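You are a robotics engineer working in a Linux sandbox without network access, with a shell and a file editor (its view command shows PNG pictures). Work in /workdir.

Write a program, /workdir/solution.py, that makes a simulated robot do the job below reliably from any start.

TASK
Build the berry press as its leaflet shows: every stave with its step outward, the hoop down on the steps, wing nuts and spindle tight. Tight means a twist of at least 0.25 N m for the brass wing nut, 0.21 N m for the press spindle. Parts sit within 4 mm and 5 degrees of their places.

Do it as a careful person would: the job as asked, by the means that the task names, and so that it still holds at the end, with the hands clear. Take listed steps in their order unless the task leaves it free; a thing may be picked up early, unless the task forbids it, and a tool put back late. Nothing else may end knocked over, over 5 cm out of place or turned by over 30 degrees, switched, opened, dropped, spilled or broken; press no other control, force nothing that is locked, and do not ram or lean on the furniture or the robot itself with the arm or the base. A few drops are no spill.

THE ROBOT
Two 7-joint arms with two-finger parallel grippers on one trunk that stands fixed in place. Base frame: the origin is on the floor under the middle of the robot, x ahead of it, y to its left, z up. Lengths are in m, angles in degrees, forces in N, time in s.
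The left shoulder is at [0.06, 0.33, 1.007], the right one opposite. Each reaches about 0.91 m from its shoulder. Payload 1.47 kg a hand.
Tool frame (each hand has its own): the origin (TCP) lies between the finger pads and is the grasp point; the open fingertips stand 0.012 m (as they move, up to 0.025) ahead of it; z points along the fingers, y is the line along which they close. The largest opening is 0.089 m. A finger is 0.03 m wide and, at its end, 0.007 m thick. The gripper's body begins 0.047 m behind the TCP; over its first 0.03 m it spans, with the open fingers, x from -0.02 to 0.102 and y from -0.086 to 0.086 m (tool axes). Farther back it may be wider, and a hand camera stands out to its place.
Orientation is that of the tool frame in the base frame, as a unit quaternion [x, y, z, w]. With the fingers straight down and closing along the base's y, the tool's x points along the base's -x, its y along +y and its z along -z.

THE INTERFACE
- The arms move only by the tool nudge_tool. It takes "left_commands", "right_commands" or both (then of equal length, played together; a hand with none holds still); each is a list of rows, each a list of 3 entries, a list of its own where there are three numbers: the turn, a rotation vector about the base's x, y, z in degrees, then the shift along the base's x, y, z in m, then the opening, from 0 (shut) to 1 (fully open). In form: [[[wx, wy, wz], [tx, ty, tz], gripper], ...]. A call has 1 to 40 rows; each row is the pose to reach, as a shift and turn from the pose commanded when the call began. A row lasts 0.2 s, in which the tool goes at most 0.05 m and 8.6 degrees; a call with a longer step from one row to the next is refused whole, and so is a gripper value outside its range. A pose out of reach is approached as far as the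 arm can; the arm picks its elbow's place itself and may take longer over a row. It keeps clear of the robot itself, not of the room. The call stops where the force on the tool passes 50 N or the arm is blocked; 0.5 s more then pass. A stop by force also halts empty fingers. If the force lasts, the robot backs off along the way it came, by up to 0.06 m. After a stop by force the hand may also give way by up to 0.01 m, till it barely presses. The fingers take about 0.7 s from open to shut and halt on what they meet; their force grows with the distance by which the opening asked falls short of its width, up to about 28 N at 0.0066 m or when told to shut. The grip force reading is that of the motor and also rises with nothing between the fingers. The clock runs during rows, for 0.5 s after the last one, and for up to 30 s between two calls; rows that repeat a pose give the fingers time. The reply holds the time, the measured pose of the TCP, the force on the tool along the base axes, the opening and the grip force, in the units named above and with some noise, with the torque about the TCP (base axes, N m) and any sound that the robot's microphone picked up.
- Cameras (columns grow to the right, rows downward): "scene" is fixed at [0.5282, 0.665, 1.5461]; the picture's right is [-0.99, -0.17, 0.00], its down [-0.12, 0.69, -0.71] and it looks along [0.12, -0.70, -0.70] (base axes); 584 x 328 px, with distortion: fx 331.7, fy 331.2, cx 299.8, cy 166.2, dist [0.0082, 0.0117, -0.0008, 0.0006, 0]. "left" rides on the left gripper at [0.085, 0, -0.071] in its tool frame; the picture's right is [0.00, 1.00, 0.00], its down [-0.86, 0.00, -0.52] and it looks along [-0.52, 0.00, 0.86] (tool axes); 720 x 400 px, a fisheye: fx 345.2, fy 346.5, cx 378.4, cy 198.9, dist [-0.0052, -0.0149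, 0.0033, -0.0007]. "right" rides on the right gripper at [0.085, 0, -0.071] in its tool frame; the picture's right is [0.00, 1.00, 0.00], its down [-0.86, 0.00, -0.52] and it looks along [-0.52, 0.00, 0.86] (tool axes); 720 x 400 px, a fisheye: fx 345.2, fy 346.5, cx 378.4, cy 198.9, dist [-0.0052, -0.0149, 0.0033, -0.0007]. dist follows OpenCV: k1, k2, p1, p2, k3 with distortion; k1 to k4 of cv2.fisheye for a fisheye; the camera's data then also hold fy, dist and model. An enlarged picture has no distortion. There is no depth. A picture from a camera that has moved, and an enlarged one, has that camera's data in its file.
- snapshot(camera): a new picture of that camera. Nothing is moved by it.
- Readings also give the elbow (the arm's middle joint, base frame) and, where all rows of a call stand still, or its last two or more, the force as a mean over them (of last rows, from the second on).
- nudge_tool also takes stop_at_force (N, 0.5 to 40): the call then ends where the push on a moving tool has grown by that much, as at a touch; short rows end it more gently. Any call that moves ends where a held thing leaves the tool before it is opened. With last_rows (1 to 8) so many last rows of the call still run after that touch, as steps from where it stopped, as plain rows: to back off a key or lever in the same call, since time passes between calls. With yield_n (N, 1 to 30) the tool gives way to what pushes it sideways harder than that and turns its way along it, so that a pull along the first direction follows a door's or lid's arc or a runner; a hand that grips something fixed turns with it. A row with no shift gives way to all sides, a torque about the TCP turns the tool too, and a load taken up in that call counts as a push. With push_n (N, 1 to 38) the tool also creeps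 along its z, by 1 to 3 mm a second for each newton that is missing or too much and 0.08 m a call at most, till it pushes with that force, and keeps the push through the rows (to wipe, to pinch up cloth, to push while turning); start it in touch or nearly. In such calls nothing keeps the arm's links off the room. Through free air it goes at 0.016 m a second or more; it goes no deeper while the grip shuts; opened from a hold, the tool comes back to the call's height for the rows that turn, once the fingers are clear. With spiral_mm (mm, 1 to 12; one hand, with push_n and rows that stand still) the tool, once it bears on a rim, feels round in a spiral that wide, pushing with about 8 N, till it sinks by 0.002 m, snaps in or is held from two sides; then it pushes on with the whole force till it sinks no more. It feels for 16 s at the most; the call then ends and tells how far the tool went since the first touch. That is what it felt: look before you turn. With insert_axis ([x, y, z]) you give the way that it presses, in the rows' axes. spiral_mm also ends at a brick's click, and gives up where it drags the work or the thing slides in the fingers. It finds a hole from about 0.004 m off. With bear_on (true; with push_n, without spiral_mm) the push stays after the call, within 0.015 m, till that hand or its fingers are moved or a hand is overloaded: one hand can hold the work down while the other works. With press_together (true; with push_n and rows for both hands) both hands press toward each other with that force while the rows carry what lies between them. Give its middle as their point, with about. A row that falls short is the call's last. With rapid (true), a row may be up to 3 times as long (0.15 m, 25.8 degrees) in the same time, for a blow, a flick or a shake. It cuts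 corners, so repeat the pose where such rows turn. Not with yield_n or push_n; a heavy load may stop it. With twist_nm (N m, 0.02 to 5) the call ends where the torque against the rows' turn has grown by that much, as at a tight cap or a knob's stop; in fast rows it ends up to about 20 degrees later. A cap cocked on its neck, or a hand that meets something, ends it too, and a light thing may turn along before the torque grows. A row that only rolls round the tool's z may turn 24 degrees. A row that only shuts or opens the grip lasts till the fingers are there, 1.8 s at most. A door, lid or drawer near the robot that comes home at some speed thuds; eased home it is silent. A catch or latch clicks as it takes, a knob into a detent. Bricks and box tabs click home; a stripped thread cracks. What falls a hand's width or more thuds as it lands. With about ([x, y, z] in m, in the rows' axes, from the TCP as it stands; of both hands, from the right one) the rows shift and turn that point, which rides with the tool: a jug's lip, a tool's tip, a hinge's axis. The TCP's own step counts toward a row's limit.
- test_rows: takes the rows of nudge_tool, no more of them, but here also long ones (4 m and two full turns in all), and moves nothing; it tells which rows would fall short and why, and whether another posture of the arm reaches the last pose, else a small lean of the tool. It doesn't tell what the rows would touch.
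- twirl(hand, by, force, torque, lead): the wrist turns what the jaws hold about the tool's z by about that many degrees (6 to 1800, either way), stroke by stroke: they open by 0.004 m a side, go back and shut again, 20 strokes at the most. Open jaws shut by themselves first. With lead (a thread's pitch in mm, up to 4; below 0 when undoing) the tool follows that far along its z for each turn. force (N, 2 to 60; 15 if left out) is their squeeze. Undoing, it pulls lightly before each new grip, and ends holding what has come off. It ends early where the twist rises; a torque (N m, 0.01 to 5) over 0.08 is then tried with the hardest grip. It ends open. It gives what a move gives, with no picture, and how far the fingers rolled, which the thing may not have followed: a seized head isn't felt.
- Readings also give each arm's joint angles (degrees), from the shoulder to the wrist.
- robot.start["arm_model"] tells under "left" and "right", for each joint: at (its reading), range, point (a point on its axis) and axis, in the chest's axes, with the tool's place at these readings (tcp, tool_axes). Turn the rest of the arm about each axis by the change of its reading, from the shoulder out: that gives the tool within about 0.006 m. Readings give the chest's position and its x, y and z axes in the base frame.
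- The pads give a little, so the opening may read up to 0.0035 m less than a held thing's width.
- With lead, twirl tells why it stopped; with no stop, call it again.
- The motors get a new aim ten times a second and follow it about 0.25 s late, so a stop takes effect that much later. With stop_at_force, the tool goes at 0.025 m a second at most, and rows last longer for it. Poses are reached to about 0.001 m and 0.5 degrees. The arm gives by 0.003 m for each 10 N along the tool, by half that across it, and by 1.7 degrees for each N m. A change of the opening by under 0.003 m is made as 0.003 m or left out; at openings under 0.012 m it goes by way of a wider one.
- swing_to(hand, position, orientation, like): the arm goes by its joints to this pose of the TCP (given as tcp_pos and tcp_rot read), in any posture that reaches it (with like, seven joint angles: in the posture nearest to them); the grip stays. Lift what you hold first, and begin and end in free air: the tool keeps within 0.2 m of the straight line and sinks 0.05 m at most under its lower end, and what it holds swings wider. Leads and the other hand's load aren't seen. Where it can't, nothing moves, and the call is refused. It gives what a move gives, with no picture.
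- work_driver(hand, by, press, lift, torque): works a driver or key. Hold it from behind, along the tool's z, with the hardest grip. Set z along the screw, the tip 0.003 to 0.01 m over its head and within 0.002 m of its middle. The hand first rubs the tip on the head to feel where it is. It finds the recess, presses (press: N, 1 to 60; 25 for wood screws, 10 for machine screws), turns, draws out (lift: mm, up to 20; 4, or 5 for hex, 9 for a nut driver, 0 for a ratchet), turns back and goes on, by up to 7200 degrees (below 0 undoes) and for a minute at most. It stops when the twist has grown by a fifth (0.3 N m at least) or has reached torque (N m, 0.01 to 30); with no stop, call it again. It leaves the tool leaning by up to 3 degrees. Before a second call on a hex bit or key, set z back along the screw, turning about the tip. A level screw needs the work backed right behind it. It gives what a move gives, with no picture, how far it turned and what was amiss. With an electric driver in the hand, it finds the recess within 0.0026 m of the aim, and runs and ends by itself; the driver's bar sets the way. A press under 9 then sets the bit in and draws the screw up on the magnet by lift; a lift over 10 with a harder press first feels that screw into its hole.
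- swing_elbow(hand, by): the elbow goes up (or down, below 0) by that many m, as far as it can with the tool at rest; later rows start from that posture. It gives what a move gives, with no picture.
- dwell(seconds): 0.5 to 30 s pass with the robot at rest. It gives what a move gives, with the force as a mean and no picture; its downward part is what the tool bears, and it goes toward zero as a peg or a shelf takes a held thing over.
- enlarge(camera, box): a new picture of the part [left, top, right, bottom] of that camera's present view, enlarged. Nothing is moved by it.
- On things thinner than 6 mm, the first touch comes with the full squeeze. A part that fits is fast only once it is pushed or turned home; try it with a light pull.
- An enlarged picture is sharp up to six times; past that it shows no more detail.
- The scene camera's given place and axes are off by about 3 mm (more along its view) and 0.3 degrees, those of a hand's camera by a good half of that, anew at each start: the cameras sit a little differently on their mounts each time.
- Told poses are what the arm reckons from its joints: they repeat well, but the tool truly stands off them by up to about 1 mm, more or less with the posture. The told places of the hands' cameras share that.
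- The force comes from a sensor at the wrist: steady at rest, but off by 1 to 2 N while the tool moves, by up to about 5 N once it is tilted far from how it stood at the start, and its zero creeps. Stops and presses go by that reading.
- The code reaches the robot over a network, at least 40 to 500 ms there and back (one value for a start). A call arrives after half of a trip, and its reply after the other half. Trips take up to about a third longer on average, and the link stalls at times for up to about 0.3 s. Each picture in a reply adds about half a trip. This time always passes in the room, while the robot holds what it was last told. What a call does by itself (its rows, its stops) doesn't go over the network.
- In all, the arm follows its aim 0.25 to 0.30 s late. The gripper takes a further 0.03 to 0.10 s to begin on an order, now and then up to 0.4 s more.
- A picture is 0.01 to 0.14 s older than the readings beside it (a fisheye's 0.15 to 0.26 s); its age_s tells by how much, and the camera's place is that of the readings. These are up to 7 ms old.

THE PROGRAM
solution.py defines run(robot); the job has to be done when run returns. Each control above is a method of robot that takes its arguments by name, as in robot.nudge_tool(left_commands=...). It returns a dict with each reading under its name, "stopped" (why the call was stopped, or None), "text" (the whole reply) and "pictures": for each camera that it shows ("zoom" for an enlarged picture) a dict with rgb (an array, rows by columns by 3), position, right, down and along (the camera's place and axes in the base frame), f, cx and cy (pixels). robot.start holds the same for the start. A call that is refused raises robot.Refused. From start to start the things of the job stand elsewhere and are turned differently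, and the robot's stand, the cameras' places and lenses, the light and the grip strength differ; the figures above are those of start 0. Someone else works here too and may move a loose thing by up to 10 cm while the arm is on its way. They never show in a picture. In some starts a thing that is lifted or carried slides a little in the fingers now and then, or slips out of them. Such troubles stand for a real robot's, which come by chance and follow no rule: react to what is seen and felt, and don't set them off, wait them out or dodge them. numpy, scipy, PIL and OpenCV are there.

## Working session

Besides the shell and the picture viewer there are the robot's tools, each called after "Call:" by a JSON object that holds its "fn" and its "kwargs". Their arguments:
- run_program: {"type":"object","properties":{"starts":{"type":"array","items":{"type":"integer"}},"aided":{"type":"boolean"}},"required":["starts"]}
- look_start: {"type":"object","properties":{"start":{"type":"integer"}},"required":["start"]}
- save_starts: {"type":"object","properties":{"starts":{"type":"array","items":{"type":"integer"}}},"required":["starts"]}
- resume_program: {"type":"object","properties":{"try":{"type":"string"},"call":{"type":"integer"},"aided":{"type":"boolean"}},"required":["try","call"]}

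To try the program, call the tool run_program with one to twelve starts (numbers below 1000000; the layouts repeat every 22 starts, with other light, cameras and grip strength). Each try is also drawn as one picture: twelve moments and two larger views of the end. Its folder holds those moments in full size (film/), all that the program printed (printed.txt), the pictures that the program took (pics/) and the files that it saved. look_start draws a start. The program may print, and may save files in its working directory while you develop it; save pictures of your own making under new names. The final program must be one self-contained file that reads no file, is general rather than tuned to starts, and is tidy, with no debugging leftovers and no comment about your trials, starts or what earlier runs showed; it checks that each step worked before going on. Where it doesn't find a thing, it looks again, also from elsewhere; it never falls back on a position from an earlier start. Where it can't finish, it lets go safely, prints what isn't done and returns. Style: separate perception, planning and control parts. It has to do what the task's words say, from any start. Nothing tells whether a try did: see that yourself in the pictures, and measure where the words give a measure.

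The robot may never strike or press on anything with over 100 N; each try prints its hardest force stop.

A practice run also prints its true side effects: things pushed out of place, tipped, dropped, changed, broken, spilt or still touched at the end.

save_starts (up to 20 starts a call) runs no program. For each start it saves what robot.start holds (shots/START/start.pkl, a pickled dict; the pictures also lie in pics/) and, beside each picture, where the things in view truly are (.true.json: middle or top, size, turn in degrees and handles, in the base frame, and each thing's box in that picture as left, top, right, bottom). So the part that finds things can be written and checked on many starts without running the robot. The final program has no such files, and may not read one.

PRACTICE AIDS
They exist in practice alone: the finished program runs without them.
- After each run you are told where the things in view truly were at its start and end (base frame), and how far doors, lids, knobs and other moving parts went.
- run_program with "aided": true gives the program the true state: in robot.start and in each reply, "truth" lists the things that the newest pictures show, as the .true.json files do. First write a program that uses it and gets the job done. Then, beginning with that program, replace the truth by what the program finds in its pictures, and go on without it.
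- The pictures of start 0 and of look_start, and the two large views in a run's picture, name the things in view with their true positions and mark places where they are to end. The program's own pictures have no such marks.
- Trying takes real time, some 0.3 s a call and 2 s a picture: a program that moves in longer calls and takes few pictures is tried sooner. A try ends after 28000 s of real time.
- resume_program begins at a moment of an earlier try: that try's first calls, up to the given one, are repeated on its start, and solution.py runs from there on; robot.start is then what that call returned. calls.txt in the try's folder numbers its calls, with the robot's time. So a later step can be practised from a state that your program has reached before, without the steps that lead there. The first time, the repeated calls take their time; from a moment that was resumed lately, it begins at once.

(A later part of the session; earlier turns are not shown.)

```bash
cd /workdir && cat src/42_planner.py
```

```text
class Relief:
    """The heights of everything on the table, grown by a series of margins (in millimetres)."""

    PATCH = Patch((0.3, -0.75), (1.1, 0.65), MM)
    MARGINS = (0, 1, 2, 3, 5, 8, 12, 20)

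    def __init__(self, ground, things):
        self.ground = ground
        heights = cv2.resize(ground.heights.astype(np.float32), self.PATCH.size[::-1], interpolation=cv2.INTER_NEAREST)
        for thing in things:
            points = apply(thing.pose, thing.shape.skin)
            np.maximum.at(heights, self.PATCH.cells(points), points[:, 2].astype(np.float32))
        self.levels = {}
        for less, margin in zip(self.MARGINS, self.MARGINS[1:]):
            heights = cv2.dilate(heights, disc(margin - less))
            self.levels[margin] = heights + MM + (margin - 1) * MM * ramp(heights - TABLE, 0.012, 0.06)

    def rise(self, points, margin):
        """How far the points have to rise to be clear by the margin."""
        return (self.levels[margin][self.PATCH.cells(points)] - points[:, 2]).max()

    def clearance(self, points):
        """The widest margin by which the points are clear; 0 if they are not."""
        cells, heights = np.ravel_multi_index(self.PATCH.cells(points), self.PATCH.size), points[:, 2]
        for margin in self.MARGINS[:0:-1]:
            within = self.levels[margin].take(cells) > heights
            if not within.any():
                return margin
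            cells, heights = cells[within], heights[within]
        return 0


@functools.cache
def hand_points(width, opening):
    """Points on the gripper, in the tool frame, as it goes between two openings."""
    return np.vstack([gripper_shape(round(opening / MM)).skin, gripper_shape(round(width / MM)).points])


def load_points(shape, hold):
    """Points on a held part, in the tool frame, with room for it to slide in the fingers."""
    points = apply(hold, shape.skin[::3])
    return np.vstack([points, points + Z * 12 * MM])


def forearm_points(posture):
    """Points under the wrist and the forearm."""
    return np.vstack([circle(0.045, -0.05, 8) + point for point in np.linspace(posture.wrist, posture.elbow, 6)[:4]])


HOVER = 25 * MM
Grasp = collections.namedtuple("Grasp", "tool width opening")
Transfer = collections.namedtuple("Transfer", "cost arm grasp start end approach retreat")


class GraspPlanner:
    """Chooses the arm and the grasp with which a part gets from where it is to one of the poses where it should be."""

    DEPTHS = ((9, 0), (14, 0.3), (5, 0.8), (2, 3))
    OFFSETS = ((0, 0), (-5, 0.6), (5, 0.6), (-9, 1.6), (9, 1.6))
    GAPS = ((14, 0), (7, 1.2))
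    LEAST_CROWDING = 0.3
    VIEWING = 0.06

    def __init__(self, relief, arms, kind, entry, steepest=100, grips=None):
        """`entry` is the height from which the part is lowered, `steepest` the tool's greatest tilt as that is done."""
        self.relief, self.arms, self.kind, self.entry, self.steepest = relief, arms, kind, entry, steepest
        self.grips = grips or kind.grips
        choices = itertools.product(self.DEPTHS, self.OFFSETS if steepest > 5 else self.OFFSETS[:1], self.GAPS)
        self.variants = sorted((sum(cost for _, cost in choice), *(size * MM for size, _ in choice)) for choice in choices)

    def best(self, starts, ends, shunned=()):
        """The cheapest transfer, or None. Tool poses near the `shunned` ones cost extra."""
        best = Transfer(np.inf, *[None] * 6)
        starts = [start @ twin for start in starts for twin in self.kind.twins]
        for cost, arm, basis, width, picks, puts in sorted(self._approaches(starts, ends), key=lambda a: a[0] + a[4][0][0] + a[5][0][0]):
            for extra, depth, offset, gap in self.variants:
                spare = best.cost - cost - extra
                if picks[0][0] + puts[0][0] + 2 * self.LEAST_CROWDING >= spare:
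                    break
                grasp = Grasp(basis @ shift([offset, 0, depth - fingertip(width)]), width, width + gap)
                pick_cost, pick = self._roomiest(grasp, picks, spare - puts[0][0], shunned)
                put_cost, put = self._roomiest(grasp, puts, spare - pick_cost, shunned) if pick is not None else (0, None)
                approach = None if put is None else self._way_out(arm, grasp, pick, self.VIEWING)
                retreat = None if approach is None else self._way_out(arm, grasp, put, self.entry)
                if retreat is not None:
                    best = Transfer(cost + extra + pick_cost + put_cost, arm, grasp, pick, put, approach, retreat)
        return best if best.arm else None

    def best_end(self, arm, grasp, ends):
        """The best of the poses in which to leave a part that is already held, or None."""
        tilts = [(angle_between(pose[:3, :3] @ grasp.tool[:3, 2], -Z), pose) for pose in ends]
        return self._roomiest(grasp, self._stances(arm, grasp.tool, tilts, self.entry), np.inf, ())[1]

    def _approaches(self, starts, ends):
        for (point, line, width, cost), sign, angle in itertools.product(self.grips, (1, -1), np.arange(0, 360, 7.5)):
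            basis = frame(point, sign * line, apply(turn(line * angle), -Y if abs(line[2]) > 0.9 else -Z))
            upper = [[(angle_between(pose[:3, :3] @ basis[:3, 2], -Z), pose) for pose in poses
                      if -pose[2, :3] @ basis[:3, 2] > np.cos(np.radians(limit)) and abs(pose[2, :3] @ line) < 0.45]
                     for poses, limit in ((starts, 65), (ends, self.steepest))]
            usual = basis @ shift(Z * (self.DEPTHS[0][0] * MM - fingertip(width)))
            for arm in self.arms if all(upper) else ():
                picks = self._stances(arm, usual, upper[0], self.VIEWING)
                puts = picks and self._stances(arm, usual, upper[1], self.entry)
                if puts:
                    yield cost, arm, basis, width, picks, puts

    def _stances(self, arm, hold, options, rise):
        """Those of the part's poses at which the arm can hold it this way, with their costs, the cheapest first."""
        stances = []
        for tilt, pose in options:
            tool = pose @ hold
            low = arm.posture(tool)
            high = low and arm.posture(lifted(tool, rise), low.joints[6])
            if high and self.relief.rise(forearm_points(low), 20) < 0:
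                stances.append(((tilt / 40) ** 2 + 0.5 * max(low.strain, high.strain), pose))
        return sorted(stances, key=lambda stance: stance[0])

    def _roomiest(self, grasp, stances, limit, shunned):
        best = None
        for cost, pose in stances:
            if cost + self.LEAST_CROWDING >= limit:
                break
            tool = pose @ grasp.tool
            room = self.relief.clearance(apply(tool, hand_points(grasp.width, grasp.opening)))
            cost += 6 / room + sum(apart(tool, other) < 0.03 and norm(tool - other) < 0.3 for other in shunned) if room else np.inf
            if cost < limit:
                limit, best = cost, pose
        return limit, best

    def _way_out(self, arm, grasp, pose, rise):
        """The shift, in the tool frame, by which the open hand gets clear of the part; None if the grasp is not sound."""
        tool = pose @ grasp.tool
        if not (arm.posture(tool) and arm.posture(lifted(tool, rise))) or self._touches(tool, grasp.width + 2 * MM, pose):
            return None
        own = hand_points(grasp.width, grasp.opening)
        for direction in (tool[2, :3], -Z):
            steps = [tool @ shift(direction * length) for length in np.linspace(0, self.VIEWING, 5)]
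            if arm.posture(steps[-1]) and not any(self._touches(step, grasp.opening, pose) or self.relief.rise(apply(step, own), 1) > 0 for step in steps):
                points = np.vstack([hand_points(grasp.width, grasp.width), load_points(self.kind.shape, inverse(grasp.tool))])
                free = self.kind is PAN or RoutePlanner(self.relief, arm, points).can_leave(lifted(tool, rise))
                return shift(direction * self.VIEWING) if free else None
        return None

    def _touches(self, tool, opening, pose):
        return gripper_shape(round(opening / MM)).contains(apply(inverse(tool) @ pose, self.kind.shape.skin))


def sweep(start, end, laps):
    """Poses from one tool pose to another that swing and roll the tool separately; `laps` adds full rolls."""
    def parts(pose):
        swing = unit(np.cross(-Z, pose[:3, 2])) * angle_between(-Z, pose[:3, 2])
        return np.array([*pose[:3, 3], *swing, heading((turn(-swing) @ pose)[:3, 0])])

    first, change = parts(start), parts(end) - parts(start)
    change[6] = wrapped(change[6]) + 360 * laps
    count = int(max(norm(change[:3]) / 0.04, norm(change[3:]) / 7)) + 1
    blends = first + np.linspace(0, 1, count + 1)[1:, None] * change
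    return [shift(blend[:3]) @ turn(blend[3:6]) @ tool_pose(Z * 0, blend[6]) for blend in blends]


class RoutePlanner:
    """Finds a way for a hand: up, across over everything, and down."""

    MARGINS = ((20, 12), (12, 5), (8, 2))

    def __init__(self, relief, arm, points):
        """`points` lie on the hand and on what it holds, in the tool frame."""
        self.relief, self.arm, self.points = relief, arm, points

    def best(self, start, end, roll):
        """Poses that lead from one tool pose, with the last joint at `roll`, to another; None if there is no way."""
        goal = self.arm.posture(end)
        if goal is None:
            return None
        rooms = [self.relief.clearance(apply(pose, self.points)) for pose in (start, end)]
        for (margin, tightest), inward, rise in itertools.product(self.MARGINS, (0, 0.05, 0.12), np.arange(0, 0.33, 0.015)):
            height = max(start[2, 3], end[2, 3]) + rise
            up, down = self._climb(start, height, inward), self._climb(end, height, inward)[::-1]
            for across in sorted((sweep(up[-1], down[0], laps) for laps in (-1, 0, 1)), key=len)[:2]:
                legs = ([up[-1], *across], margin), (up, min(tightest, rooms[0])), (down, min(tightest, rooms[1]))
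                if all(self._clear(*leg) for leg in legs) and abs(self._final_roll(up[1:] + across + down, roll) - goal.joints[6]) < 45:
                    return up[1:] + across + down[1:]
        return None

    def split(self, route):
        """A route divided into the part that is well clear of everything, and the tight end of it."""
        tail = [route[-1]]
        for count in range(len(route) - 1, 0, -1):
            for pose in interpolate(route[count], route[count - 1], 0.005):
                if self.relief.rise(apply(tail[-1], self.points), 12) <= 0:
                    return [*route[:count], tail[-1]], [*route[count:]] * (len(tail) > 1)
                tail.append(pose)
        return route[:1], route[1:]

    def way_up(self, pose):
        return self._climb(pose, pose[2, 3] + max(0, self.relief.rise(apply(pose, self.points), 12)) + 0.03, 0)

    def can_leave(self, pose):
        return self._clear(self.way_up(pose), min(3, self.relief.clearance(apply(pose, self.points))))

    def _climb(self, pose, height, inward):
        """The corners of a way up that leans toward the shoulder where the arm would get too short."""
        corners, depth = [pose], pose[2, 3] - apply(pose, self.points)[:, 2].min()
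        for level in np.linspace(pose[2, 3], height, int((height - pose[2, 3]) / 0.02) + 2)[1:]:
            lower, straight = pose, lifted(pose, level - pose[2, 3])
            pose = self.arm.leaned_into_reach(straight, depth)
            if not np.allclose(pose, straight):
                corners.append(lower)
        return [*corners, pose, shift(self.arm.inward(pose) * inward) @ pose]

    def _clear(self, poses, margin):
        steps = (pose for pair in zip(poses, poses[1:]) for pose in interpolate(*pair, 0.022, 8))
        return not margin or all(self.relief.rise(apply(pose, self.points), margin) <= 0 for pose in steps)

    def _final_roll(self, poses, roll):
        for pose in poses:
            posture = self.arm.posture(pose, roll)
            if posture is None or self.relief.rise(forearm_points(posture), 12) > 0:
                return np.inf
            roll = posture.joints[6]
        return roll


class DragPlanner:
    """Plans how the pan, too heavy to lift, is slid to where the hands reach all of it from above.

    Drawn by a point off its middle, it swings in behind that point like a trailer.
    """

    FOOT_RADIUS = 0.1
    OUTLINE = np.vstack([circle(0.1), box((-0.126, 0.126), (-0.014, 0.014), [0])])

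    def __init__(self, relief, arms, pan, staves):
        self.relief, self.arms, self.pan, self.staves = relief, arms, pan, staves

    def slid(self, pinch, pulls):
        """The poses of the pan after each of the straight pulls on a point of it."""
        lever = self.pan.pose[:3, :3] @ (pinch * [1, 1, 0])
        skew = np.radians(wrapped(heading(lever) - heading(pulls.T)))
        decay = np.exp(-norm(pulls, axis=1) * norm(lever) / (lever @ lever + self.FOOT_RADIUS ** 2))
        swings = turns(Z, np.degrees(2 * np.arctan(np.tan(skew / 2) * decay) - skew))
        poses = np.tile(self.pan.pose, (len(pulls), 1, 1))
        poses[:, :3, :3] = swings @ self.pan.pose[:3, :3]
        poses[:, :3, 3] += lever + pulls - swings @ lever
        return poses

    def awkwardness(self, poses):
        """For each pose of the pan, how far it is from easy reach and how much its rods crowd the staves in the racks."""
        def placed(points):
            return points @ poses[:, :3, :3].transpose(0, 2, 1) + poses[:, None, :3, 3]

        def reach(points, arm):
            return norm((points - arm.shoulder)[..., :2], axis=2)

        rods, pockets = placed(RODS), placed(circle(POCKET_RADIUS, 0, 12))
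        beyond = [reach(rods, self.arms[1]).max(1) - 0.65, np.minimum(*(reach(pockets, arm) for arm in self.arms)).max(1) - 0.66]
        gaps = [norm(apply(inverse(stave.pose), rods)[..., :2] / [0.055, 0.09], axis=2) for stave in self.staves]
        inland = self.relief.ground.inland[Ground.PATCH.cells(placed(self.OUTLINE))].min(1)
        return (np.maximum(beyond, 0) ** 2).sum(0) / 0.03 ** 2 + sum(ramp(gap, 1.1, 0.7).sum(1) for gap in gaps) + 200 * ramp(inland, 0.012, 0)

    def best(self, arm):
        """A grasp and the poses through which it takes the pan; None where no pull is worth it."""
        pulls = box(np.arange(-0.26, 0.1, 0.008), np.arange(-0.16, 0.161, 0.01), [0])
        skin = PAN.shape.skin[(PAN.shape.skin[:, 2] < 0.008) & (norm(PAN.shape.skin, axis=1) > 0.085)] + 4 * MM * Z
        limit, best = self.awkwardness(self.pan.pose[None])[0] - 1.5, None
        options = [(self.awkwardness(self.slid(grip[0], pulls)) + 2 * norm(pulls, axis=1), grip) for grip in PAN.grips]
        for costs, grip in sorted(options, key=lambda option: option[0].min()):
            for k in np.argsort(costs)[:(costs < limit).sum()]:
                way = self.slid(grip[0], np.linspace(0, pulls[k], int(norm(pulls[k]) / 0.008) + 2))
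                if self.relief.rise(apply(way[-1], skin), 8) < 0 and all(self.relief.rise(apply(pose, skin), 2) < 0 for pose in way[:2:-1]):
                    transfer = GraspPlanner(self.relief, [arm], PAN, GraspPlanner.VIEWING, grips=[grip]).best([way[0]], [way[-1]])
                    if transfer and costs[k] + 0.2 * transfer.cost < limit:
                        limit, best = costs[k] + 0.2 * transfer.cost, (transfer, way)
                    break
        return best


def steady_rests(kind):
    """The ways in which a part can safely be left on the table, the handiest first."""
    return {TUBE: kind.rests[::-1], SPINDLE: kind.rests[1:2]}.get(kind, kind.rests)


def resting_places(kind, rest, relief, arm, count):
    """For each of some free spots, the roomiest and handiest for an arm first, the poses in which a part can be left there."""
    def awkwardness(spot):
        crowding = max(0, relief.rise(circle(0.03) + spot, 20)) + max(0, relief.rise(circle(0.06, 0.04) + spot, 20))
        return norm((spot - arm.shoulder - 0.4 * X)[:2]) + 2 * crowding + max(0, 0.08 - relief.ground.from_edge(spot))

    spots = [spot for spot in Patch((0.5, -0.55), (0.88, 0.4), 0.02).points(TABLE).reshape(-1, 3) if relief.ground.from_edge(spot) > 0.035]
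    skin, places = kind.shape.skin[::5], {}
    for spot in sorted(spots, key=awkwardness):
        if len(places) < count and all(norm(spot - other) > 0.035 for other in places):
            poses = [shift(spot - TABLE * Z) @ turn(Z * yaw) @ rest for yaw in range(0, 360, 20)]
            poses = [pose for pose in poses if relief.ground.from_edge(apply(pose, kind.shape.corners)) > 0 and relief.rise(apply(pose, skin), 12) < 2 * MM]
            if poses:
                places[tuple(spot)] = poses
    return list(places.values())


def plan_ferry(relief, arms, part, ends, entry, shunned):
    """A transfer to a free spot from which a part can go on to one of the ends, else just to a handier one; or None."""
    kind, fallback = part.kind, None
    arm = min(arms, key=lambda arm: norm(part.middle + ends[0][:3, 3] - 2 * arm.shoulder))
    for rest in steady_rests(kind):
        for poses in resting_places(kind, rest, relief, arm, 5):
            poses = [pose for pose in poses if pose[0, 2] < 0.3 and norm(apply(pose - part.pose, kind.shape.middle)) > 0.03]
            first = GraspPlanner(relief, arms, kind, HOVER).best([part.pose], poses, shunned)
            if first and GraspPlanner(relief, arms, kind, entry).best([first.end], ends):
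                return first
            fallback = fallback or first
        if fallback:
            break
    return fallback
```

```bash
cd /workdir && cat src/50_control.py
```

```text
# ======================================================================================================================
# Control
# ======================================================================================================================

FULL_OPENING = 88.8 * MM
CAMERA = frame([0.085, 0, -0.071], [-0.856, 0, -0.517], [-0.517, 0, 0.856])


class Setback(Exception):
    """A step did not work out."""


class Hand:
    """One arm with its gripper and camera. `load` is the thing it holds, `hold` that thing's pose in the tool frame."""

    WIND_LIMIT = 175

    def __init__(self, robot, side, readings):
        self.robot, self.side, self.readings = robot, side, readings
        self.arm = Arm(side, readings["chest position"])
        self.lens = robot.start["pictures"].get(side) or dict(rgb=np.zeros((400, 720)), f=345.2, cx=378.4, cy=198.9)  # RESUME
        self.mount = np.eye(4)
        self.width = FULL_OPENING
        self.load = self.hold = self.grasp = None
        self.aim = self.pose

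    def reading(self, name):
        return np.array(self.readings[f"{self.side}_{name}"])

    @property
    def pose(self):
        return shift(self.reading("tcp_pos")) @ turn(Rotation.from_quat(self.reading("tcp_rot")).as_rotvec(degrees=True))

    @property
    def opening(self):
        return float(self.reading("opening"))

    @property
    def wind(self):
        """How far the last joint stands turned in the sense of tightening."""
        return -self.arm.sign * self.reading("joint angles")[6]

    @property
    def tangled(self):
        """Whether the shoulder, the elbow or the wrist has flipped over."""
        first, _, third, elbow, twist, _, _ = self.reading("joint angles")
        return max(abs(first), abs(third), abs(twist)) > 130 or elbow < Arm.STRAIGHT + 3

    @property
    def gripper(self):
        return Thing(None, self.pose, gripper_shape(int(np.clip(round(self.opening / MM), 1, 89))))

    @property
    def points(self):
        """Points on the gripper and its load, in the tool frame."""
        own = hand_points(round(self.opening, 3), round(max(self.width, self.opening), 3))
        return np.vstack([own, load_points(self.load.shape, self.hold)]) if self.load else own

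    def call(self, control, **arguments):
        try:
            reply = getattr(self.robot, control)(**arguments)
        except self.robot.Refused as refusal:
            raise Setback(f"the robot refused a move: {refusal}") from refusal
        self.readings.update(reply)
        if self.load:
            self.load.pose = self.pose @ self.hold
        return reply

    def play(self, poses, **options):
        """Goes through the poses, a row for each; returns why the call was stopped, if it was."""
        grip = float(np.clip(self.width / FULL_OPENING, 0, 1))
        rows = [[rotation_between(self.aim, pose).tolist(), (pose - self.aim)[:3, 3].tolist(), grip] for pose in poses]
        stopped = self.call("nudge_tool", **{f"{self.side}_commands": rows}, **options)["stopped"]
        miss = (self.pose - poses[-1])[:3, 3]
        if stopped or options.keys() & {"yield_n", "push_n"} or norm(miss) > 2 * MM or norm(rotation_between(self.pose, poses[-1])) > 1.5:
            self.aim = self.pose
        else:
            self.aim = shift(miss * 0.4 * (not options and apart(self.aim, poses[-1]) > 0.02)) @ poses[-1]
        if self.load and (self.opening < 1.5 * MM or "left the tool" in (stopped or "")):
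            name, self.load = self.load.kind.name, None
            raise Setback(f"the {name} slipped out of the fingers")
        return stopped

    def move(self, *targets, step=0.045, **options):
        """Goes straight from target to target and comes to rest; returns why it stopped short, if it did."""
        if not self.arm.reaches(targets[-1]):
            raise Setback("the arm does not reach that far")
        poses = [pose for pair in zip([self.aim, *targets], targets) for pose in interpolate(*pair, step)]
        count = next((k for k, pose in enumerate(poses[:38]) if norm(rotation_between(self.aim, pose)) > 170), 38)
        if count >= len(poses):
            return self.play(poses + poses[-1:], **options)
        stopped = self.play(poses[:count] + poses[count - 1:count], **options)
        if stopped or apart(self.pose, poses[count - 1]) > 0.02:
            return stopped or "it fell short"
        return self.move(*poses[count:], step=step, **options)

    def feel(self, target, force, beyond=0.0):
        """Comes slowly down on a pose, and `beyond` it, till it touches; returns how high above the pose the tool stands."""
        self.move(lifted(target, (self.aim - target)[2, 3]))
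        self.move(lifted(target, -beyond), step=0.004, stop_at_force=force)
        return (self.pose - target)[2, 3]

    def grip(self, width):
        """Sets the opening; returns what it then reads."""
        self.width = width
        self.play([self.aim] * 2)
        return self.opening

    def release(self, opening, retreat):
        self.load = None
        self.grip(opening)
        self.move(self.aim @ retreat, step=0.015)

    def wiggle_in(self):
        """Feels round for the hole under the load; returns whether it sank."""
        return self.play([self.aim] * 3, push_n=8, spiral_mm=4, insert_axis=[0, 0, -1]) is not None

    def drag(self, poses):
        """Takes a heavy load along the table in stages, after each of which the hand stops lifting or pressing it."""
        borne, sag = self.reading("ft_force")[2], 0.0
        for stage in filter(len, np.split(np.array(poses), [1, 2, 3, 5, 9, 15, 23])):
            sag += 0.6 * MM * (self.reading("ft_force")[2] - borne)
            if self.move(*(lifted(pose, sag) for pose in stage), step=0.005):
                break
            sag = 0.0
        self.play([self.aim] * 6, yield_n=2)

    def roll(self, angle, step=23, rise=0.0, **options):
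        parts = np.linspace(0, angle, int(abs(angle) / step) + 2)[0 if rise else 1:]
        return self.play([lifted(self.aim, rise) @ turn(Z * part) for part in parts], **options)

    def screw(self, thread, lowest):
        """Runs down the screw that stands between the open fingers, a turn at a time; returns whether it came tight.

        The fingers follow it down to the height `lowest`, and end open.
        """
        opening, place = self.width, self.aim[:3, 3].copy()
        for _ in range(round((place[2] - lowest) / thread.pitch) + 6):
            self.roll(-180 * max(0, (self.wind + self.WIND_LIMIT + 22) // 180), rise=4 * MM)
            self.aim = self.pose
            self.move(frame(place, self.pose[:3, 1], -Z))
            if self.grip(0) < 15 * MM:
                self.grip(opening)
                break
            start = self.wind
            stopped = self.roll(1.03 * (self.WIND_LIMIT - start), 23 if place[2] - lowest > 2 * thread.pitch else 12, push_n=4, twist_nm=0.15)
            place[2] = max(lowest, place[2] - thread.pitch * (self.wind - start) / 360)
            tight = stopped and self.wrench(1.6 * thread.twist)
            self.grip(opening)
            if tight:
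                return True
        return False

    def wrench(self, twist):
        """Turns on by small steps; returns whether the twist was reached."""
        for _ in range(20):
            if self.wind > self.WIND_LIMIT + 8:
                break
            self.roll(3)
            if self.reading("moment")[2] >= twist:
                return True
        return False

    def swing(self, joints):
        pose = self.arm.pose(joints)
        self.call("swing_to", hand=self.side, position=pose[:3, 3].tolist(), like=[float(angle) for angle in joints],
                  orientation=Rotation.from_matrix(pose[:3, :3]).as_quat().tolist())
        self.aim = self.pose

    def untangle(self):
        """Takes the arm by its joints, with the fingers swung up and ahead on the way, to its usual posture."""
        for joints in np.linspace(self.reading("joint angles"), [0, 0, 0, 100, 0, 10, 0], 6)[1:]:
            self.swing(joints)
        self.swing([0, 5, 0, 85, 0, 75, 0])

    def look(self, points=None):
        """An enlarged picture of the given points, or of as much as the camera shows."""
        height, width = self.lens["rgb"].shape[:2]
        middle, half = np.array([self.lens["cx"], self.lens["cy"]]), height // 2
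        if points is not None:
            local = apply(inverse(self.pose @ CAMERA), points)
            pixels = middle + unit(local[:, :2]) * self.lens["f"] * np.arccos(unit(local)[:, 2:])
            middle, half = (pixels.min(0) + pixels.max(0)) / 2, int(np.clip(np.ptp(pixels, axis=0).max() / 2 + 30, 100, half))
        column, row = np.clip(middle, half, [width - half, height - half]).astype(int).tolist()
        reply = self.call("enlarge", camera=self.side, box=[column - half, row - half, column + half, row + half])
        return View(reply["pictures"]["zoom"], self.mount, [self.gripper])
```

```bash
cd /workdir && cat src/60_job.py
```

```text
# ======================================================================================================================
# The job
# ======================================================================================================================

class Impasse(Exception):
    """The job cannot be finished."""


class Bench:
    """The two hands, and what is known of the things on the table. `built` has each fitted part's pose in the pan's frame."""

    SURVEY = {"left": [(0.69, 0.36), (0.54, 0.27), (0.69, 0.15), (0.54, 0.05)],
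              "right": [(0.54, -0.44), (0.69, -0.36), (0.54, -0.22), (0.69, -0.12)]}
    SECOND_SURVEY = {"left": [(0.6, 0.48), (0.75, 0.27), (0.46, 0.16), (0.62, 0.02)],
                     "right": [(0.62, -0.55), (0.75, -0.42), (0.46, -0.32), (0.75, -0.24), (0.6, -0.08)]}

    def __init__(self, robot):
        readings = dict(robot.start)
        self.hands = [Hand(robot, side, readings) for side in ("left", "right")]
        self.arms = [hand.arm for hand in self.hands]
        self.things, self.built, self.ground = [], {}, None

    def loose(self, kind=None):
        return [thing for thing in self.things if thing not in self.built and kind in (None, thing.kind)]

    @property
    def pan(self):
        return self.loose(PAN)[0]

    def relief(self, *without):
        """The heights of all things but the given ones, and of the hands that hold any of them."""
        busy = [hand.gripper for hand in self.hands if hand.load and hand.load not in without]
        return Relief(self.ground, [thing for thing in self.things if thing not in without] + busy)

    @staticmethod
    def rest_pose(hand):
        """Tool pose out of the other hand's way, with the camera turned toward the middle of the table."""
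        return displaced(tool_pose([0.5, 0.42 * hand.arm.sign, 1.06], 0, 25), -X * 30 * hand.arm.sign, 0)

    @staticmethod
    def overhead(hand, x, y):
        """Tool pose that has the camera high over a spot, or as near to that as the arm gets."""
        pose = tool_pose(Z * 0, 0, 31 + 60 * max(0, 0.69 - x))
        return hand.arm.within_reach(shift([x, y, 1.16] - apply(pose, CAMERA[:3, 3])) @ pose)

    def travel(self, hand, end):
        """Takes a hand over everything to a pose, or to as near above it as is clear."""
        relief, points = self.relief(hand.load), hand.points
        end = hand.arm.within_reach(lifted(end, max(0, relief.rise(apply(end, points), 5))))
        if apart(hand.pose, end) < 2 * MM and norm(rotation_between(hand.pose, end)) < 1.5:
            return
        planner = RoutePlanner(relief, hand.arm, points)
        route = None if hand.tangled else planner.best(hand.pose, end, hand.reading("joint angles")[6])
        if route is None:
            hand.move(*planner.way_up(hand.pose), step=0.005, stop_at_force=15)
            hand.untangle()
            route = planner.best(hand.pose, end, hand.reading("joint angles")[6])
        if route is None:
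            raise Setback("there is no clear way for the hand")
        roomy, tight = planner.split(route) if hand.load else (route, [])
        if hand.move(*roomy) or apart(hand.pose, roomy[-1]) > 0.012:
            raise Setback("the hand was held up on its way")
        if tight and hand.move(*tight, step=0.005, stop_at_force=7):
            hand.move(roomy[-1], step=0.01)

    def use(self, arm):
        """Gets the other hand out of the way; returns the hand of the arm."""
        for hand in self.hands:
            if hand.arm is not arm and not hand.load:
                self.travel(hand, self.rest_pose(hand))
        return self.hands[self.arms.index(arm)]

    def views_over(self, hand, spots):
        views = []
        hand.width = FULL_OPENING
        for spot in spots:
            if self.ground:
                self.travel(hand, self.overhead(hand, *spot))
            else:
                hand.move(self.overhead(hand, *spot))
            views.append(hand.look())
        return views

    def survey(self, spots):
        return [view for hand in self.hands if not hand.load for view in self.views_over(self.use(hand.arm), spots[hand.side])]

    def take_stock(self):
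        """Calibrates the cameras and finds all parts of the kit."""
        waiting = list(self.hands)
        for hand in self.hands * 2:
            with contextlib.suppress(Setback):
                if hand in waiting:
                    hand.swing(hand.arm.posture(self.overhead(hand, *self.SURVEY[hand.side][0])).joints)
                    waiting.remove(hand)
        views = []
        for hand in self.hands:
            own = self.views_over(hand, self.SURVEY[hand.side])
            hand.move(self.rest_pose(hand))
            hand.mount = camera_mount(own)
            for view in own:
                view.pose = view.told @ hand.mount
            views += own
        self.things = find_kit(views)
        if missing_from(self.things):
            for hand in self.hands:
                views += self.views_over(hand, self.SECOND_SURVEY[hand.side])
                hand.move(self.rest_pose(hand))
            self.things = find_kit(views)
        if missing_from(self.things):
            raise Impasse("not found: " + ", ".join(kind.name for kind in missing_from(self.things)))
        self.ground = Ground(views, self.things)

    def locate(self, part, place):
        """Finds a part again, first around a place and then all over the table."""
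        hand = min((hand for hand in self.hands if not hand.load), key=lambda hand: norm(place - hand.arm.shoulder))
        spots = [(max(place[0] + dx, 0.46), place[1] + dy * hand.arm.sign) for dx, dy in ((-0.1, -0.06), (0.02, 0.07))]
        search = Search(self.views_over(self.use(hand.arm), spots), place - 0.27, place + 0.27, self.ground)
        found = track(search, self.loose(), self.things, part)
        for spots in (self.SURVEY, self.SECOND_SURVEY):
            found = found or track(Search(self.survey(spots), *WORK_AREA, self.ground), self.loose(), self.things, part)
        self.follow_pan()
        if not found:
            raise Impasse(f"the {part.kind.name} is not to be found")

    def follow_pan(self):
        self.pan.pose = levelled(self.pan.pose)
        for part, place in self.built.items():
            part.pose = self.pan.pose @ place

    def register(self, view):
        """Corrects the pose of the press to what a view shows; returns their agreement."""
        pan, before, slack = self.pan, self.pan.pose, (4, 4, 0.5, 0.05, 0.05, 0.7)
        score = fit_pose(pan, [view], self.things, 4 * MM, slack)
        if score < 0.75:
            nudged = [displaced(before, Z * yaw, [x, y, 0]) for x, y, yaw in box(*[np.linspace(-0.012, 0.012, 5)] * 2, (-5, 0, 5))]
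            score = best_fit(pan, [pan.pose, *nudged], [view], self.things, slack)
        if score < LEAST_AGREEMENT:
            pan.pose = before
        self.follow_pan()
        return score

    def watch(self, hand):
        """Views of the press from the hand that works at it and, from the side, from the other one."""
        view, other = hand.look(), self.hands[hand is self.hands[0]]
        self.register(view)
        side = other.look(np.vstack([apply(self.pan.pose, PAN.shape.corners), hand.pose[:3, 3]]))
        side.fingers.append(hand.gripper)
        return [view, side] if align(side, self.pan, self.things) > LEAST_AGREEMENT else [view]

    def measure(self, hand, views):
        """Finds how the load sits in a hand; returns whether that is much as it was thought to be."""
        part, before = hand.load, hand.load.pose
        fit_held(part, hand.pose, hand.opening, views, self.things)
        hand.hold = inverse(hand.pose) @ part.pose
        return norm(apply(part.pose - before, part.shape.corners), axis=1).max() < 5 * MM


class Handler:
    """Takes parts up, puts them down, and recovers from setbacks."""

    ATTEMPTS = 9

    def __init__(self, bench):
        self.bench = bench
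        self.part = self.origin = None
        self.shunned = []

    def persist(self, step, *arguments):
        """Repeats a step till it reports success; after a setback, the part in question is put down and found again."""
        setback = None
        for _ in range(self.ATTEMPTS):
            try:
                if setback:
                    self.recover()
                setback = None
                if step(*arguments):
                    self.shunned.clear()
                    return
            except Setback as error:
                setback = error
                print(f"Setback: {setback}.")
        raise Impasse(setback or "a step did not come off")

    def recover(self):
        for hand in self.bench.hands:
            if hand.load is self.part:
                self.put_aside(hand)
        place = self.part.middle
        if self.origin is not None:
            self.part.pose, self.origin = self.origin, None
        self.bench.locate(self.part, place)

    def plan(self, part, ends, entry, arms=None):
        return GraspPlanner(self.bench.relief(part), arms or self.bench.arms, part.kind, entry).best([part.pose], ends, self.shunned)

    def grasp(self, part, transfer):
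        """Closes a hand on a part, after a close look at it; returns that hand."""
        self.part, self.origin = part, part.pose
        hand, grasp = self.bench.use(transfer.arm), transfer.grasp
        hand.width = max(0.06, grasp.opening)
        self.bench.travel(hand, transfer.start @ grasp.tool @ transfer.approach)
        if refit(part, [hand.look(apply(part.pose, part.shape.corners))], self.bench.things) < LEAST_AGREEMENT:
            raise Setback(f"the {part.kind.name} is not where it was")
        tool = part.pose @ inverse(self.origin) @ transfer.start @ grasp.tool
        hand.width = grasp.opening
        before = tool @ transfer.approach
        hand.move(lifted(before, max(0, hand.pose[2, 3] - before[2, 3])))
        hand.move(before, tool, step=0.005, stop_at_force=7)
        if apart(hand.pose, tool) > 3.5 * MM or not -4.5 * MM < hand.grip(0) - grasp.width < 2 * MM:
            self.shunned.append(tool)
            hand.release(grasp.opening, transfer.approach)
            raise Setback(f"the fingers did not get round the {part.kind.name}")
        hand.load, hand.grasp = part, grasp
        hand.hold = shift(apply(inverse(hand.pose), tool[:3, 3]) * [1, 0, 1]) @ inverse(grasp.tool)
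        return hand

    def take(self, part, transfer):
        hand = self.grasp(part, transfer)
        if hand.move(lifted(hand.aim, 0.04), step=0.01):
            raise Setback(f"the {part.kind.name} is stuck")
        return hand

    def let_go(self, hand, retreat):
        self.origin = None
        hand.release(hand.grasp.opening, retreat)

    def put_down(self, hand, end, retreat):
        self.bench.travel(hand, lifted(end, HOVER) @ inverse(hand.hold))
        if not self.bench.measure(hand, [hand.look()]):
            self.bench.travel(hand, lifted(end, HOVER) @ inverse(hand.hold))
        tool = end @ inverse(hand.hold)
        hand.feel(tool, 4, beyond=0.012)
        self.let_go(hand, retreat)

    def put_aside(self, hand):
        """Leaves the load of a hand on a free spot of the table."""
        self.part, kind = hand.load, hand.load.kind
        relief = self.bench.relief(hand.load)
        planner, grasp = GraspPlanner(relief, [hand.arm], kind, HOVER), hand.grasp._replace(tool=inverse(hand.hold))
        for rest in steady_rests(kind):
            end = planner.best_end(hand.arm, grasp, sum(resting_places(kind, rest, relief, hand.arm, 10), []))
            if end is not None:
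                return self.put_down(hand, end, shift(-Z * GraspPlanner.VIEWING))
        raise Impasse(f"there is no room to put the {kind.name} down")

    def ferry(self, part, ends, entry):
        """Moves a part that cannot go straight to its place to where it is easier to take."""
        transfer = plan_ferry(self.bench.relief(part), self.bench.arms, part, ends, entry, self.shunned)
        if transfer is None:
            self.part = part
            raise Setback(f"there is no way to take the {part.kind.name}")
        self.put_down(self.take(part, transfer), transfer.end, transfer.retreat)


class Assembly:
    """Goes through the steps of the leaflet."""

    def __init__(self, robot):
        self.bench = Bench(robot)
        self.handler = Handler(self.bench)
        self.seats = leaflet_seats()
        self.pulls = 0

    def build(self):
        self.bench.take_stock()
        for step in (self.lift_beam, self.draw_pan_near, self.lay_beam_aside):
            self.handler.persist(step)
        while self.seats:
            self.handler.persist(self.install, self.seats[0])
            if self.seats[0].kind in THREADS:
                self.handler.persist(self.tighten, self.seats[0], self.handler.part)
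            self.seats.pop(0)

    def withdraw(self):
        """Puts down what is still held and takes both hands clear."""
        for hand in self.bench.hands if self.bench.ground else ():
            with contextlib.suppress(Setback, Impasse):
                if hand.load:
                    self.handler.put_aside(hand)
            with contextlib.suppress(Setback):
                self.bench.travel(hand, self.bench.rest_pose(hand))

    def lift_beam(self):
        """Holds the beam out of the pan's way."""
        beam = self.bench.loose(BEAM)[0]
        for arm in self.bench.arms:
            transfer = self.handler.plan(beam, [beam.pose], 0.06, [arm])
            if transfer:
                hand = self.handler.take(beam, transfer)
                self.bench.travel(hand, tool_pose([0.68, 0.31 * arm.sign, 0.92], 0 if abs(heading(hand.pose[:3, 0])) < 150 else 180))
                break
        return True

    def draw_pan_near(self):
        """Gives the pan a pull toward where the hands reach all of it; returns True once none is needed."""
        bench, pan = self.bench, self.bench.pan
        hand = next(hand for hand in bench.hands[::-1] if not hand.load)
        relief = bench.relief(pan, *(other.load for other in bench.hands))
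        pull = DragPlanner(relief, bench.arms, pan, bench.loose(STAVE)).best(hand.arm)
        if pull is None or self.pulls == 3:
            return True
        transfer, way = pull
        self.handler.grasp(pan, transfer)
        self.pulls += 1
        with contextlib.suppress(Setback):
            hand.drag([pose @ inverse(hand.hold) for pose in way[1:]])
        self.handler.let_go(hand, transfer.retreat)
        bench.locate(pan, pan.middle)
        return False

    def lay_beam_aside(self):
        for hand in self.bench.hands:
            if hand.load:
                self.handler.put_aside(self.bench.use(hand.arm))
        return True

    def candidates(self, seat):
        """The loose parts for a seat, the fittest first: each hand serves the seats on its own side."""
        pan, (left, right) = self.bench.pan, self.bench.arms

        def leftness(point):
            return norm(point - right.shoulder) - norm(point - left.shoulder)

        def unfitness(part):
            distance = norm((part.middle - pan.pose[:3, 3])[:2])
            return distance > 0.1, (part.middle[1] > pan.pose[1, 3]) != (match.middle[1] > pan.pose[1, 3]), part.pose[2, 2] < 0.9, distance

        parts = sorted(self.bench.loose(seat.kind), key=lambda part: leftness(part.middle))
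        places = [leftness((pan.pose @ other.pose)[:3, 3]) for other in self.seats if other.kind is seat.kind]
        match = parts[sum(place < places[0] for place in places)]
        return sorted(parts, key=unfitness)

    def install(self, seat):
        """Brings a part to its seat, or a stage nearer; returns whether it now sits there."""
        bench, handler = self.bench, self.handler
        place, parts = bench.pan.pose @ seat.pose, self.candidates(seat)
        if any(self.accept(seat, part) for part in parts):
            return True
        if seat.kind is HOOP and apart(parts[0].pose, place) < 0.02:
            return self.inspect(self.press_down(parts[0]), seat, parts[0])
        twins = [turn(Z * angle) for angle in range(0, 360, 20)] if seat.kind in THREADS else seat.kind.twins
        ends, entry = [lifted(place, seat.gap) @ twin for twin in twins], seat.entry - seat.gap + HOVER
        for part in parts[:1 if norm((parts[0].middle - bench.pan.pose[:3, 3])[:2]) < 0.1 else 4]:
            transfer = handler.plan(part, ends, entry)
            if transfer:
                hand = handler.take(part, transfer)
                handler.shunned.append(transfer.end @ transfer.grasp.tool)
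                self.insert(hand, seat, inverse(bench.pan.pose) @ transfer.end, entry)
                handler.let_go(hand, transfer.retreat)
                return self.inspect(hand, seat, part)
        handler.ferry(parts[0], ends, entry)
        return False

    def insert(self, hand, seat, place, entry):
        """Lowers the load of a hand from the height `entry` to a place in the pan's frame."""
        bench = self.bench
        for _ in range(4):
            bench.travel(hand, lifted(bench.pan.pose @ place, entry) @ inverse(hand.hold))
            if not bench.measure(hand, bench.watch(hand)):
                continue
            tool, beyond = bench.pan.pose @ place @ inverse(hand.hold), 5 * MM * (seat.gap < 0.01)
            for _ in range(2):
                if hand.feel(tool, 5, beyond) < 3.5 * MM:
                    return
                sank = hand.wiggle_in()
                if (hand.pose - tool)[2, 3] < 3.5 * MM:
                    return
                if not sank:
                    break
                tool = lifted(hand.pose, (tool - hand.pose)[2, 3])
            hand.move(lifted(hand.pose, entry - (hand.pose - tool)[2, 3]), step=0.008)
        raise Setback(f"{seat.name} did not go in")

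    def inspect(self, hand, seat, part):
        """Looks how a part that was let go over its seat has settled; returns True if it sits there."""
        bench, views = self.bench, self.bench.watch(hand)
        if fit_seated(part, bench.pan.pose @ seat.pose, seat.gap + 0.008, views, bench.things) < LEAST_AGREEMENT or not self.accept(seat, part):
            raise Setback(f"{seat.name} is not seen in its place")
        return True

    def accept(self, seat, part):
        """Counts a part as built in if it sits in its seat, or on its thread."""
        bench = self.bench
        if not sits(part, bench.pan.pose @ seat.pose, seat.gap + 3 * MM if seat.kind in THREADS else 0):
            return False
        self.handler.part, bench.built[part] = part, inverse(bench.pan.pose) @ part.pose
        return True

    def press_down(self, hoop):
        """Presses with shut fingers on the high side of a hoop that has stuck on the staves; returns the hand."""
        self.handler.part = hoop
        rim = max(apply(hoop.pose, circle(0.0775, 0.016)), key=lambda point: point[2])
        poses = [frame(rim + Z * fingertip(0), sign * (rim - hoop.middle), -Z) for sign in (1, -1)]
        arm, tool = easiest(self.bench.arms, poses)
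        hand = self.bench.use(arm)
        hand.grip(0)
        self.bench.travel(hand, lifted(tool, HOVER))
        hand.feel(tool, 15, beyond=0.03)
        hand.move(lifted(hand.aim, 0.06), step=0.02)
        hand.grip(0.06)
        return hand

    def tighten(self, seat, part):
        """Screws a part down from above; returns whether it ended tight on its seat."""
        bench, thread = self.bench, THREADS[seat.kind]
        width, span = seat.kind.grips[0][2], np.ptp(part.shape.corners[:, 0])
        stance = tool_pose(Z * (3.5 * MM + fingertip(width)))
        arm, tool = easiest(bench.arms, [levelled(part.pose) @ twin @ stance for twin in seat.kind.twins])
        hand = bench.use(arm)
        hand.width = span + 10 * MM
        bench.travel(hand, lifted(tool, 0.05))
        self.inspect(hand, seat, part)
        place = bench.pan.pose @ seat.pose
        tool = min((levelled(part.pose) @ twin @ stance for twin in seat.kind.twins), key=lambda pose: norm(pose - hand.pose))
        if hand.feel(tool, 7) > 3.5 * MM:
            raise Setback(f"the fingers did not get round {seat.name}")
        tight = hand.screw(thread, (place @ stance)[2, 3])
        hand.move(lifted(hand.aim, 0.05), step=0.02)
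        return self.inspect(hand, seat, part) and tight and sits(part, bench.pan.pose @ seat.pose)


def run(robot):
    assembly = Assembly(robot)
    try:
        assembly.build()
        print("The berry press is built.")
    except (Setback, Impasse) as reason:
        print(f"Stopped, because {reason}. Not done: {', '.join(seat.name for seat in assembly.seats)}.")
    finally:
        assembly.withdraw()
```

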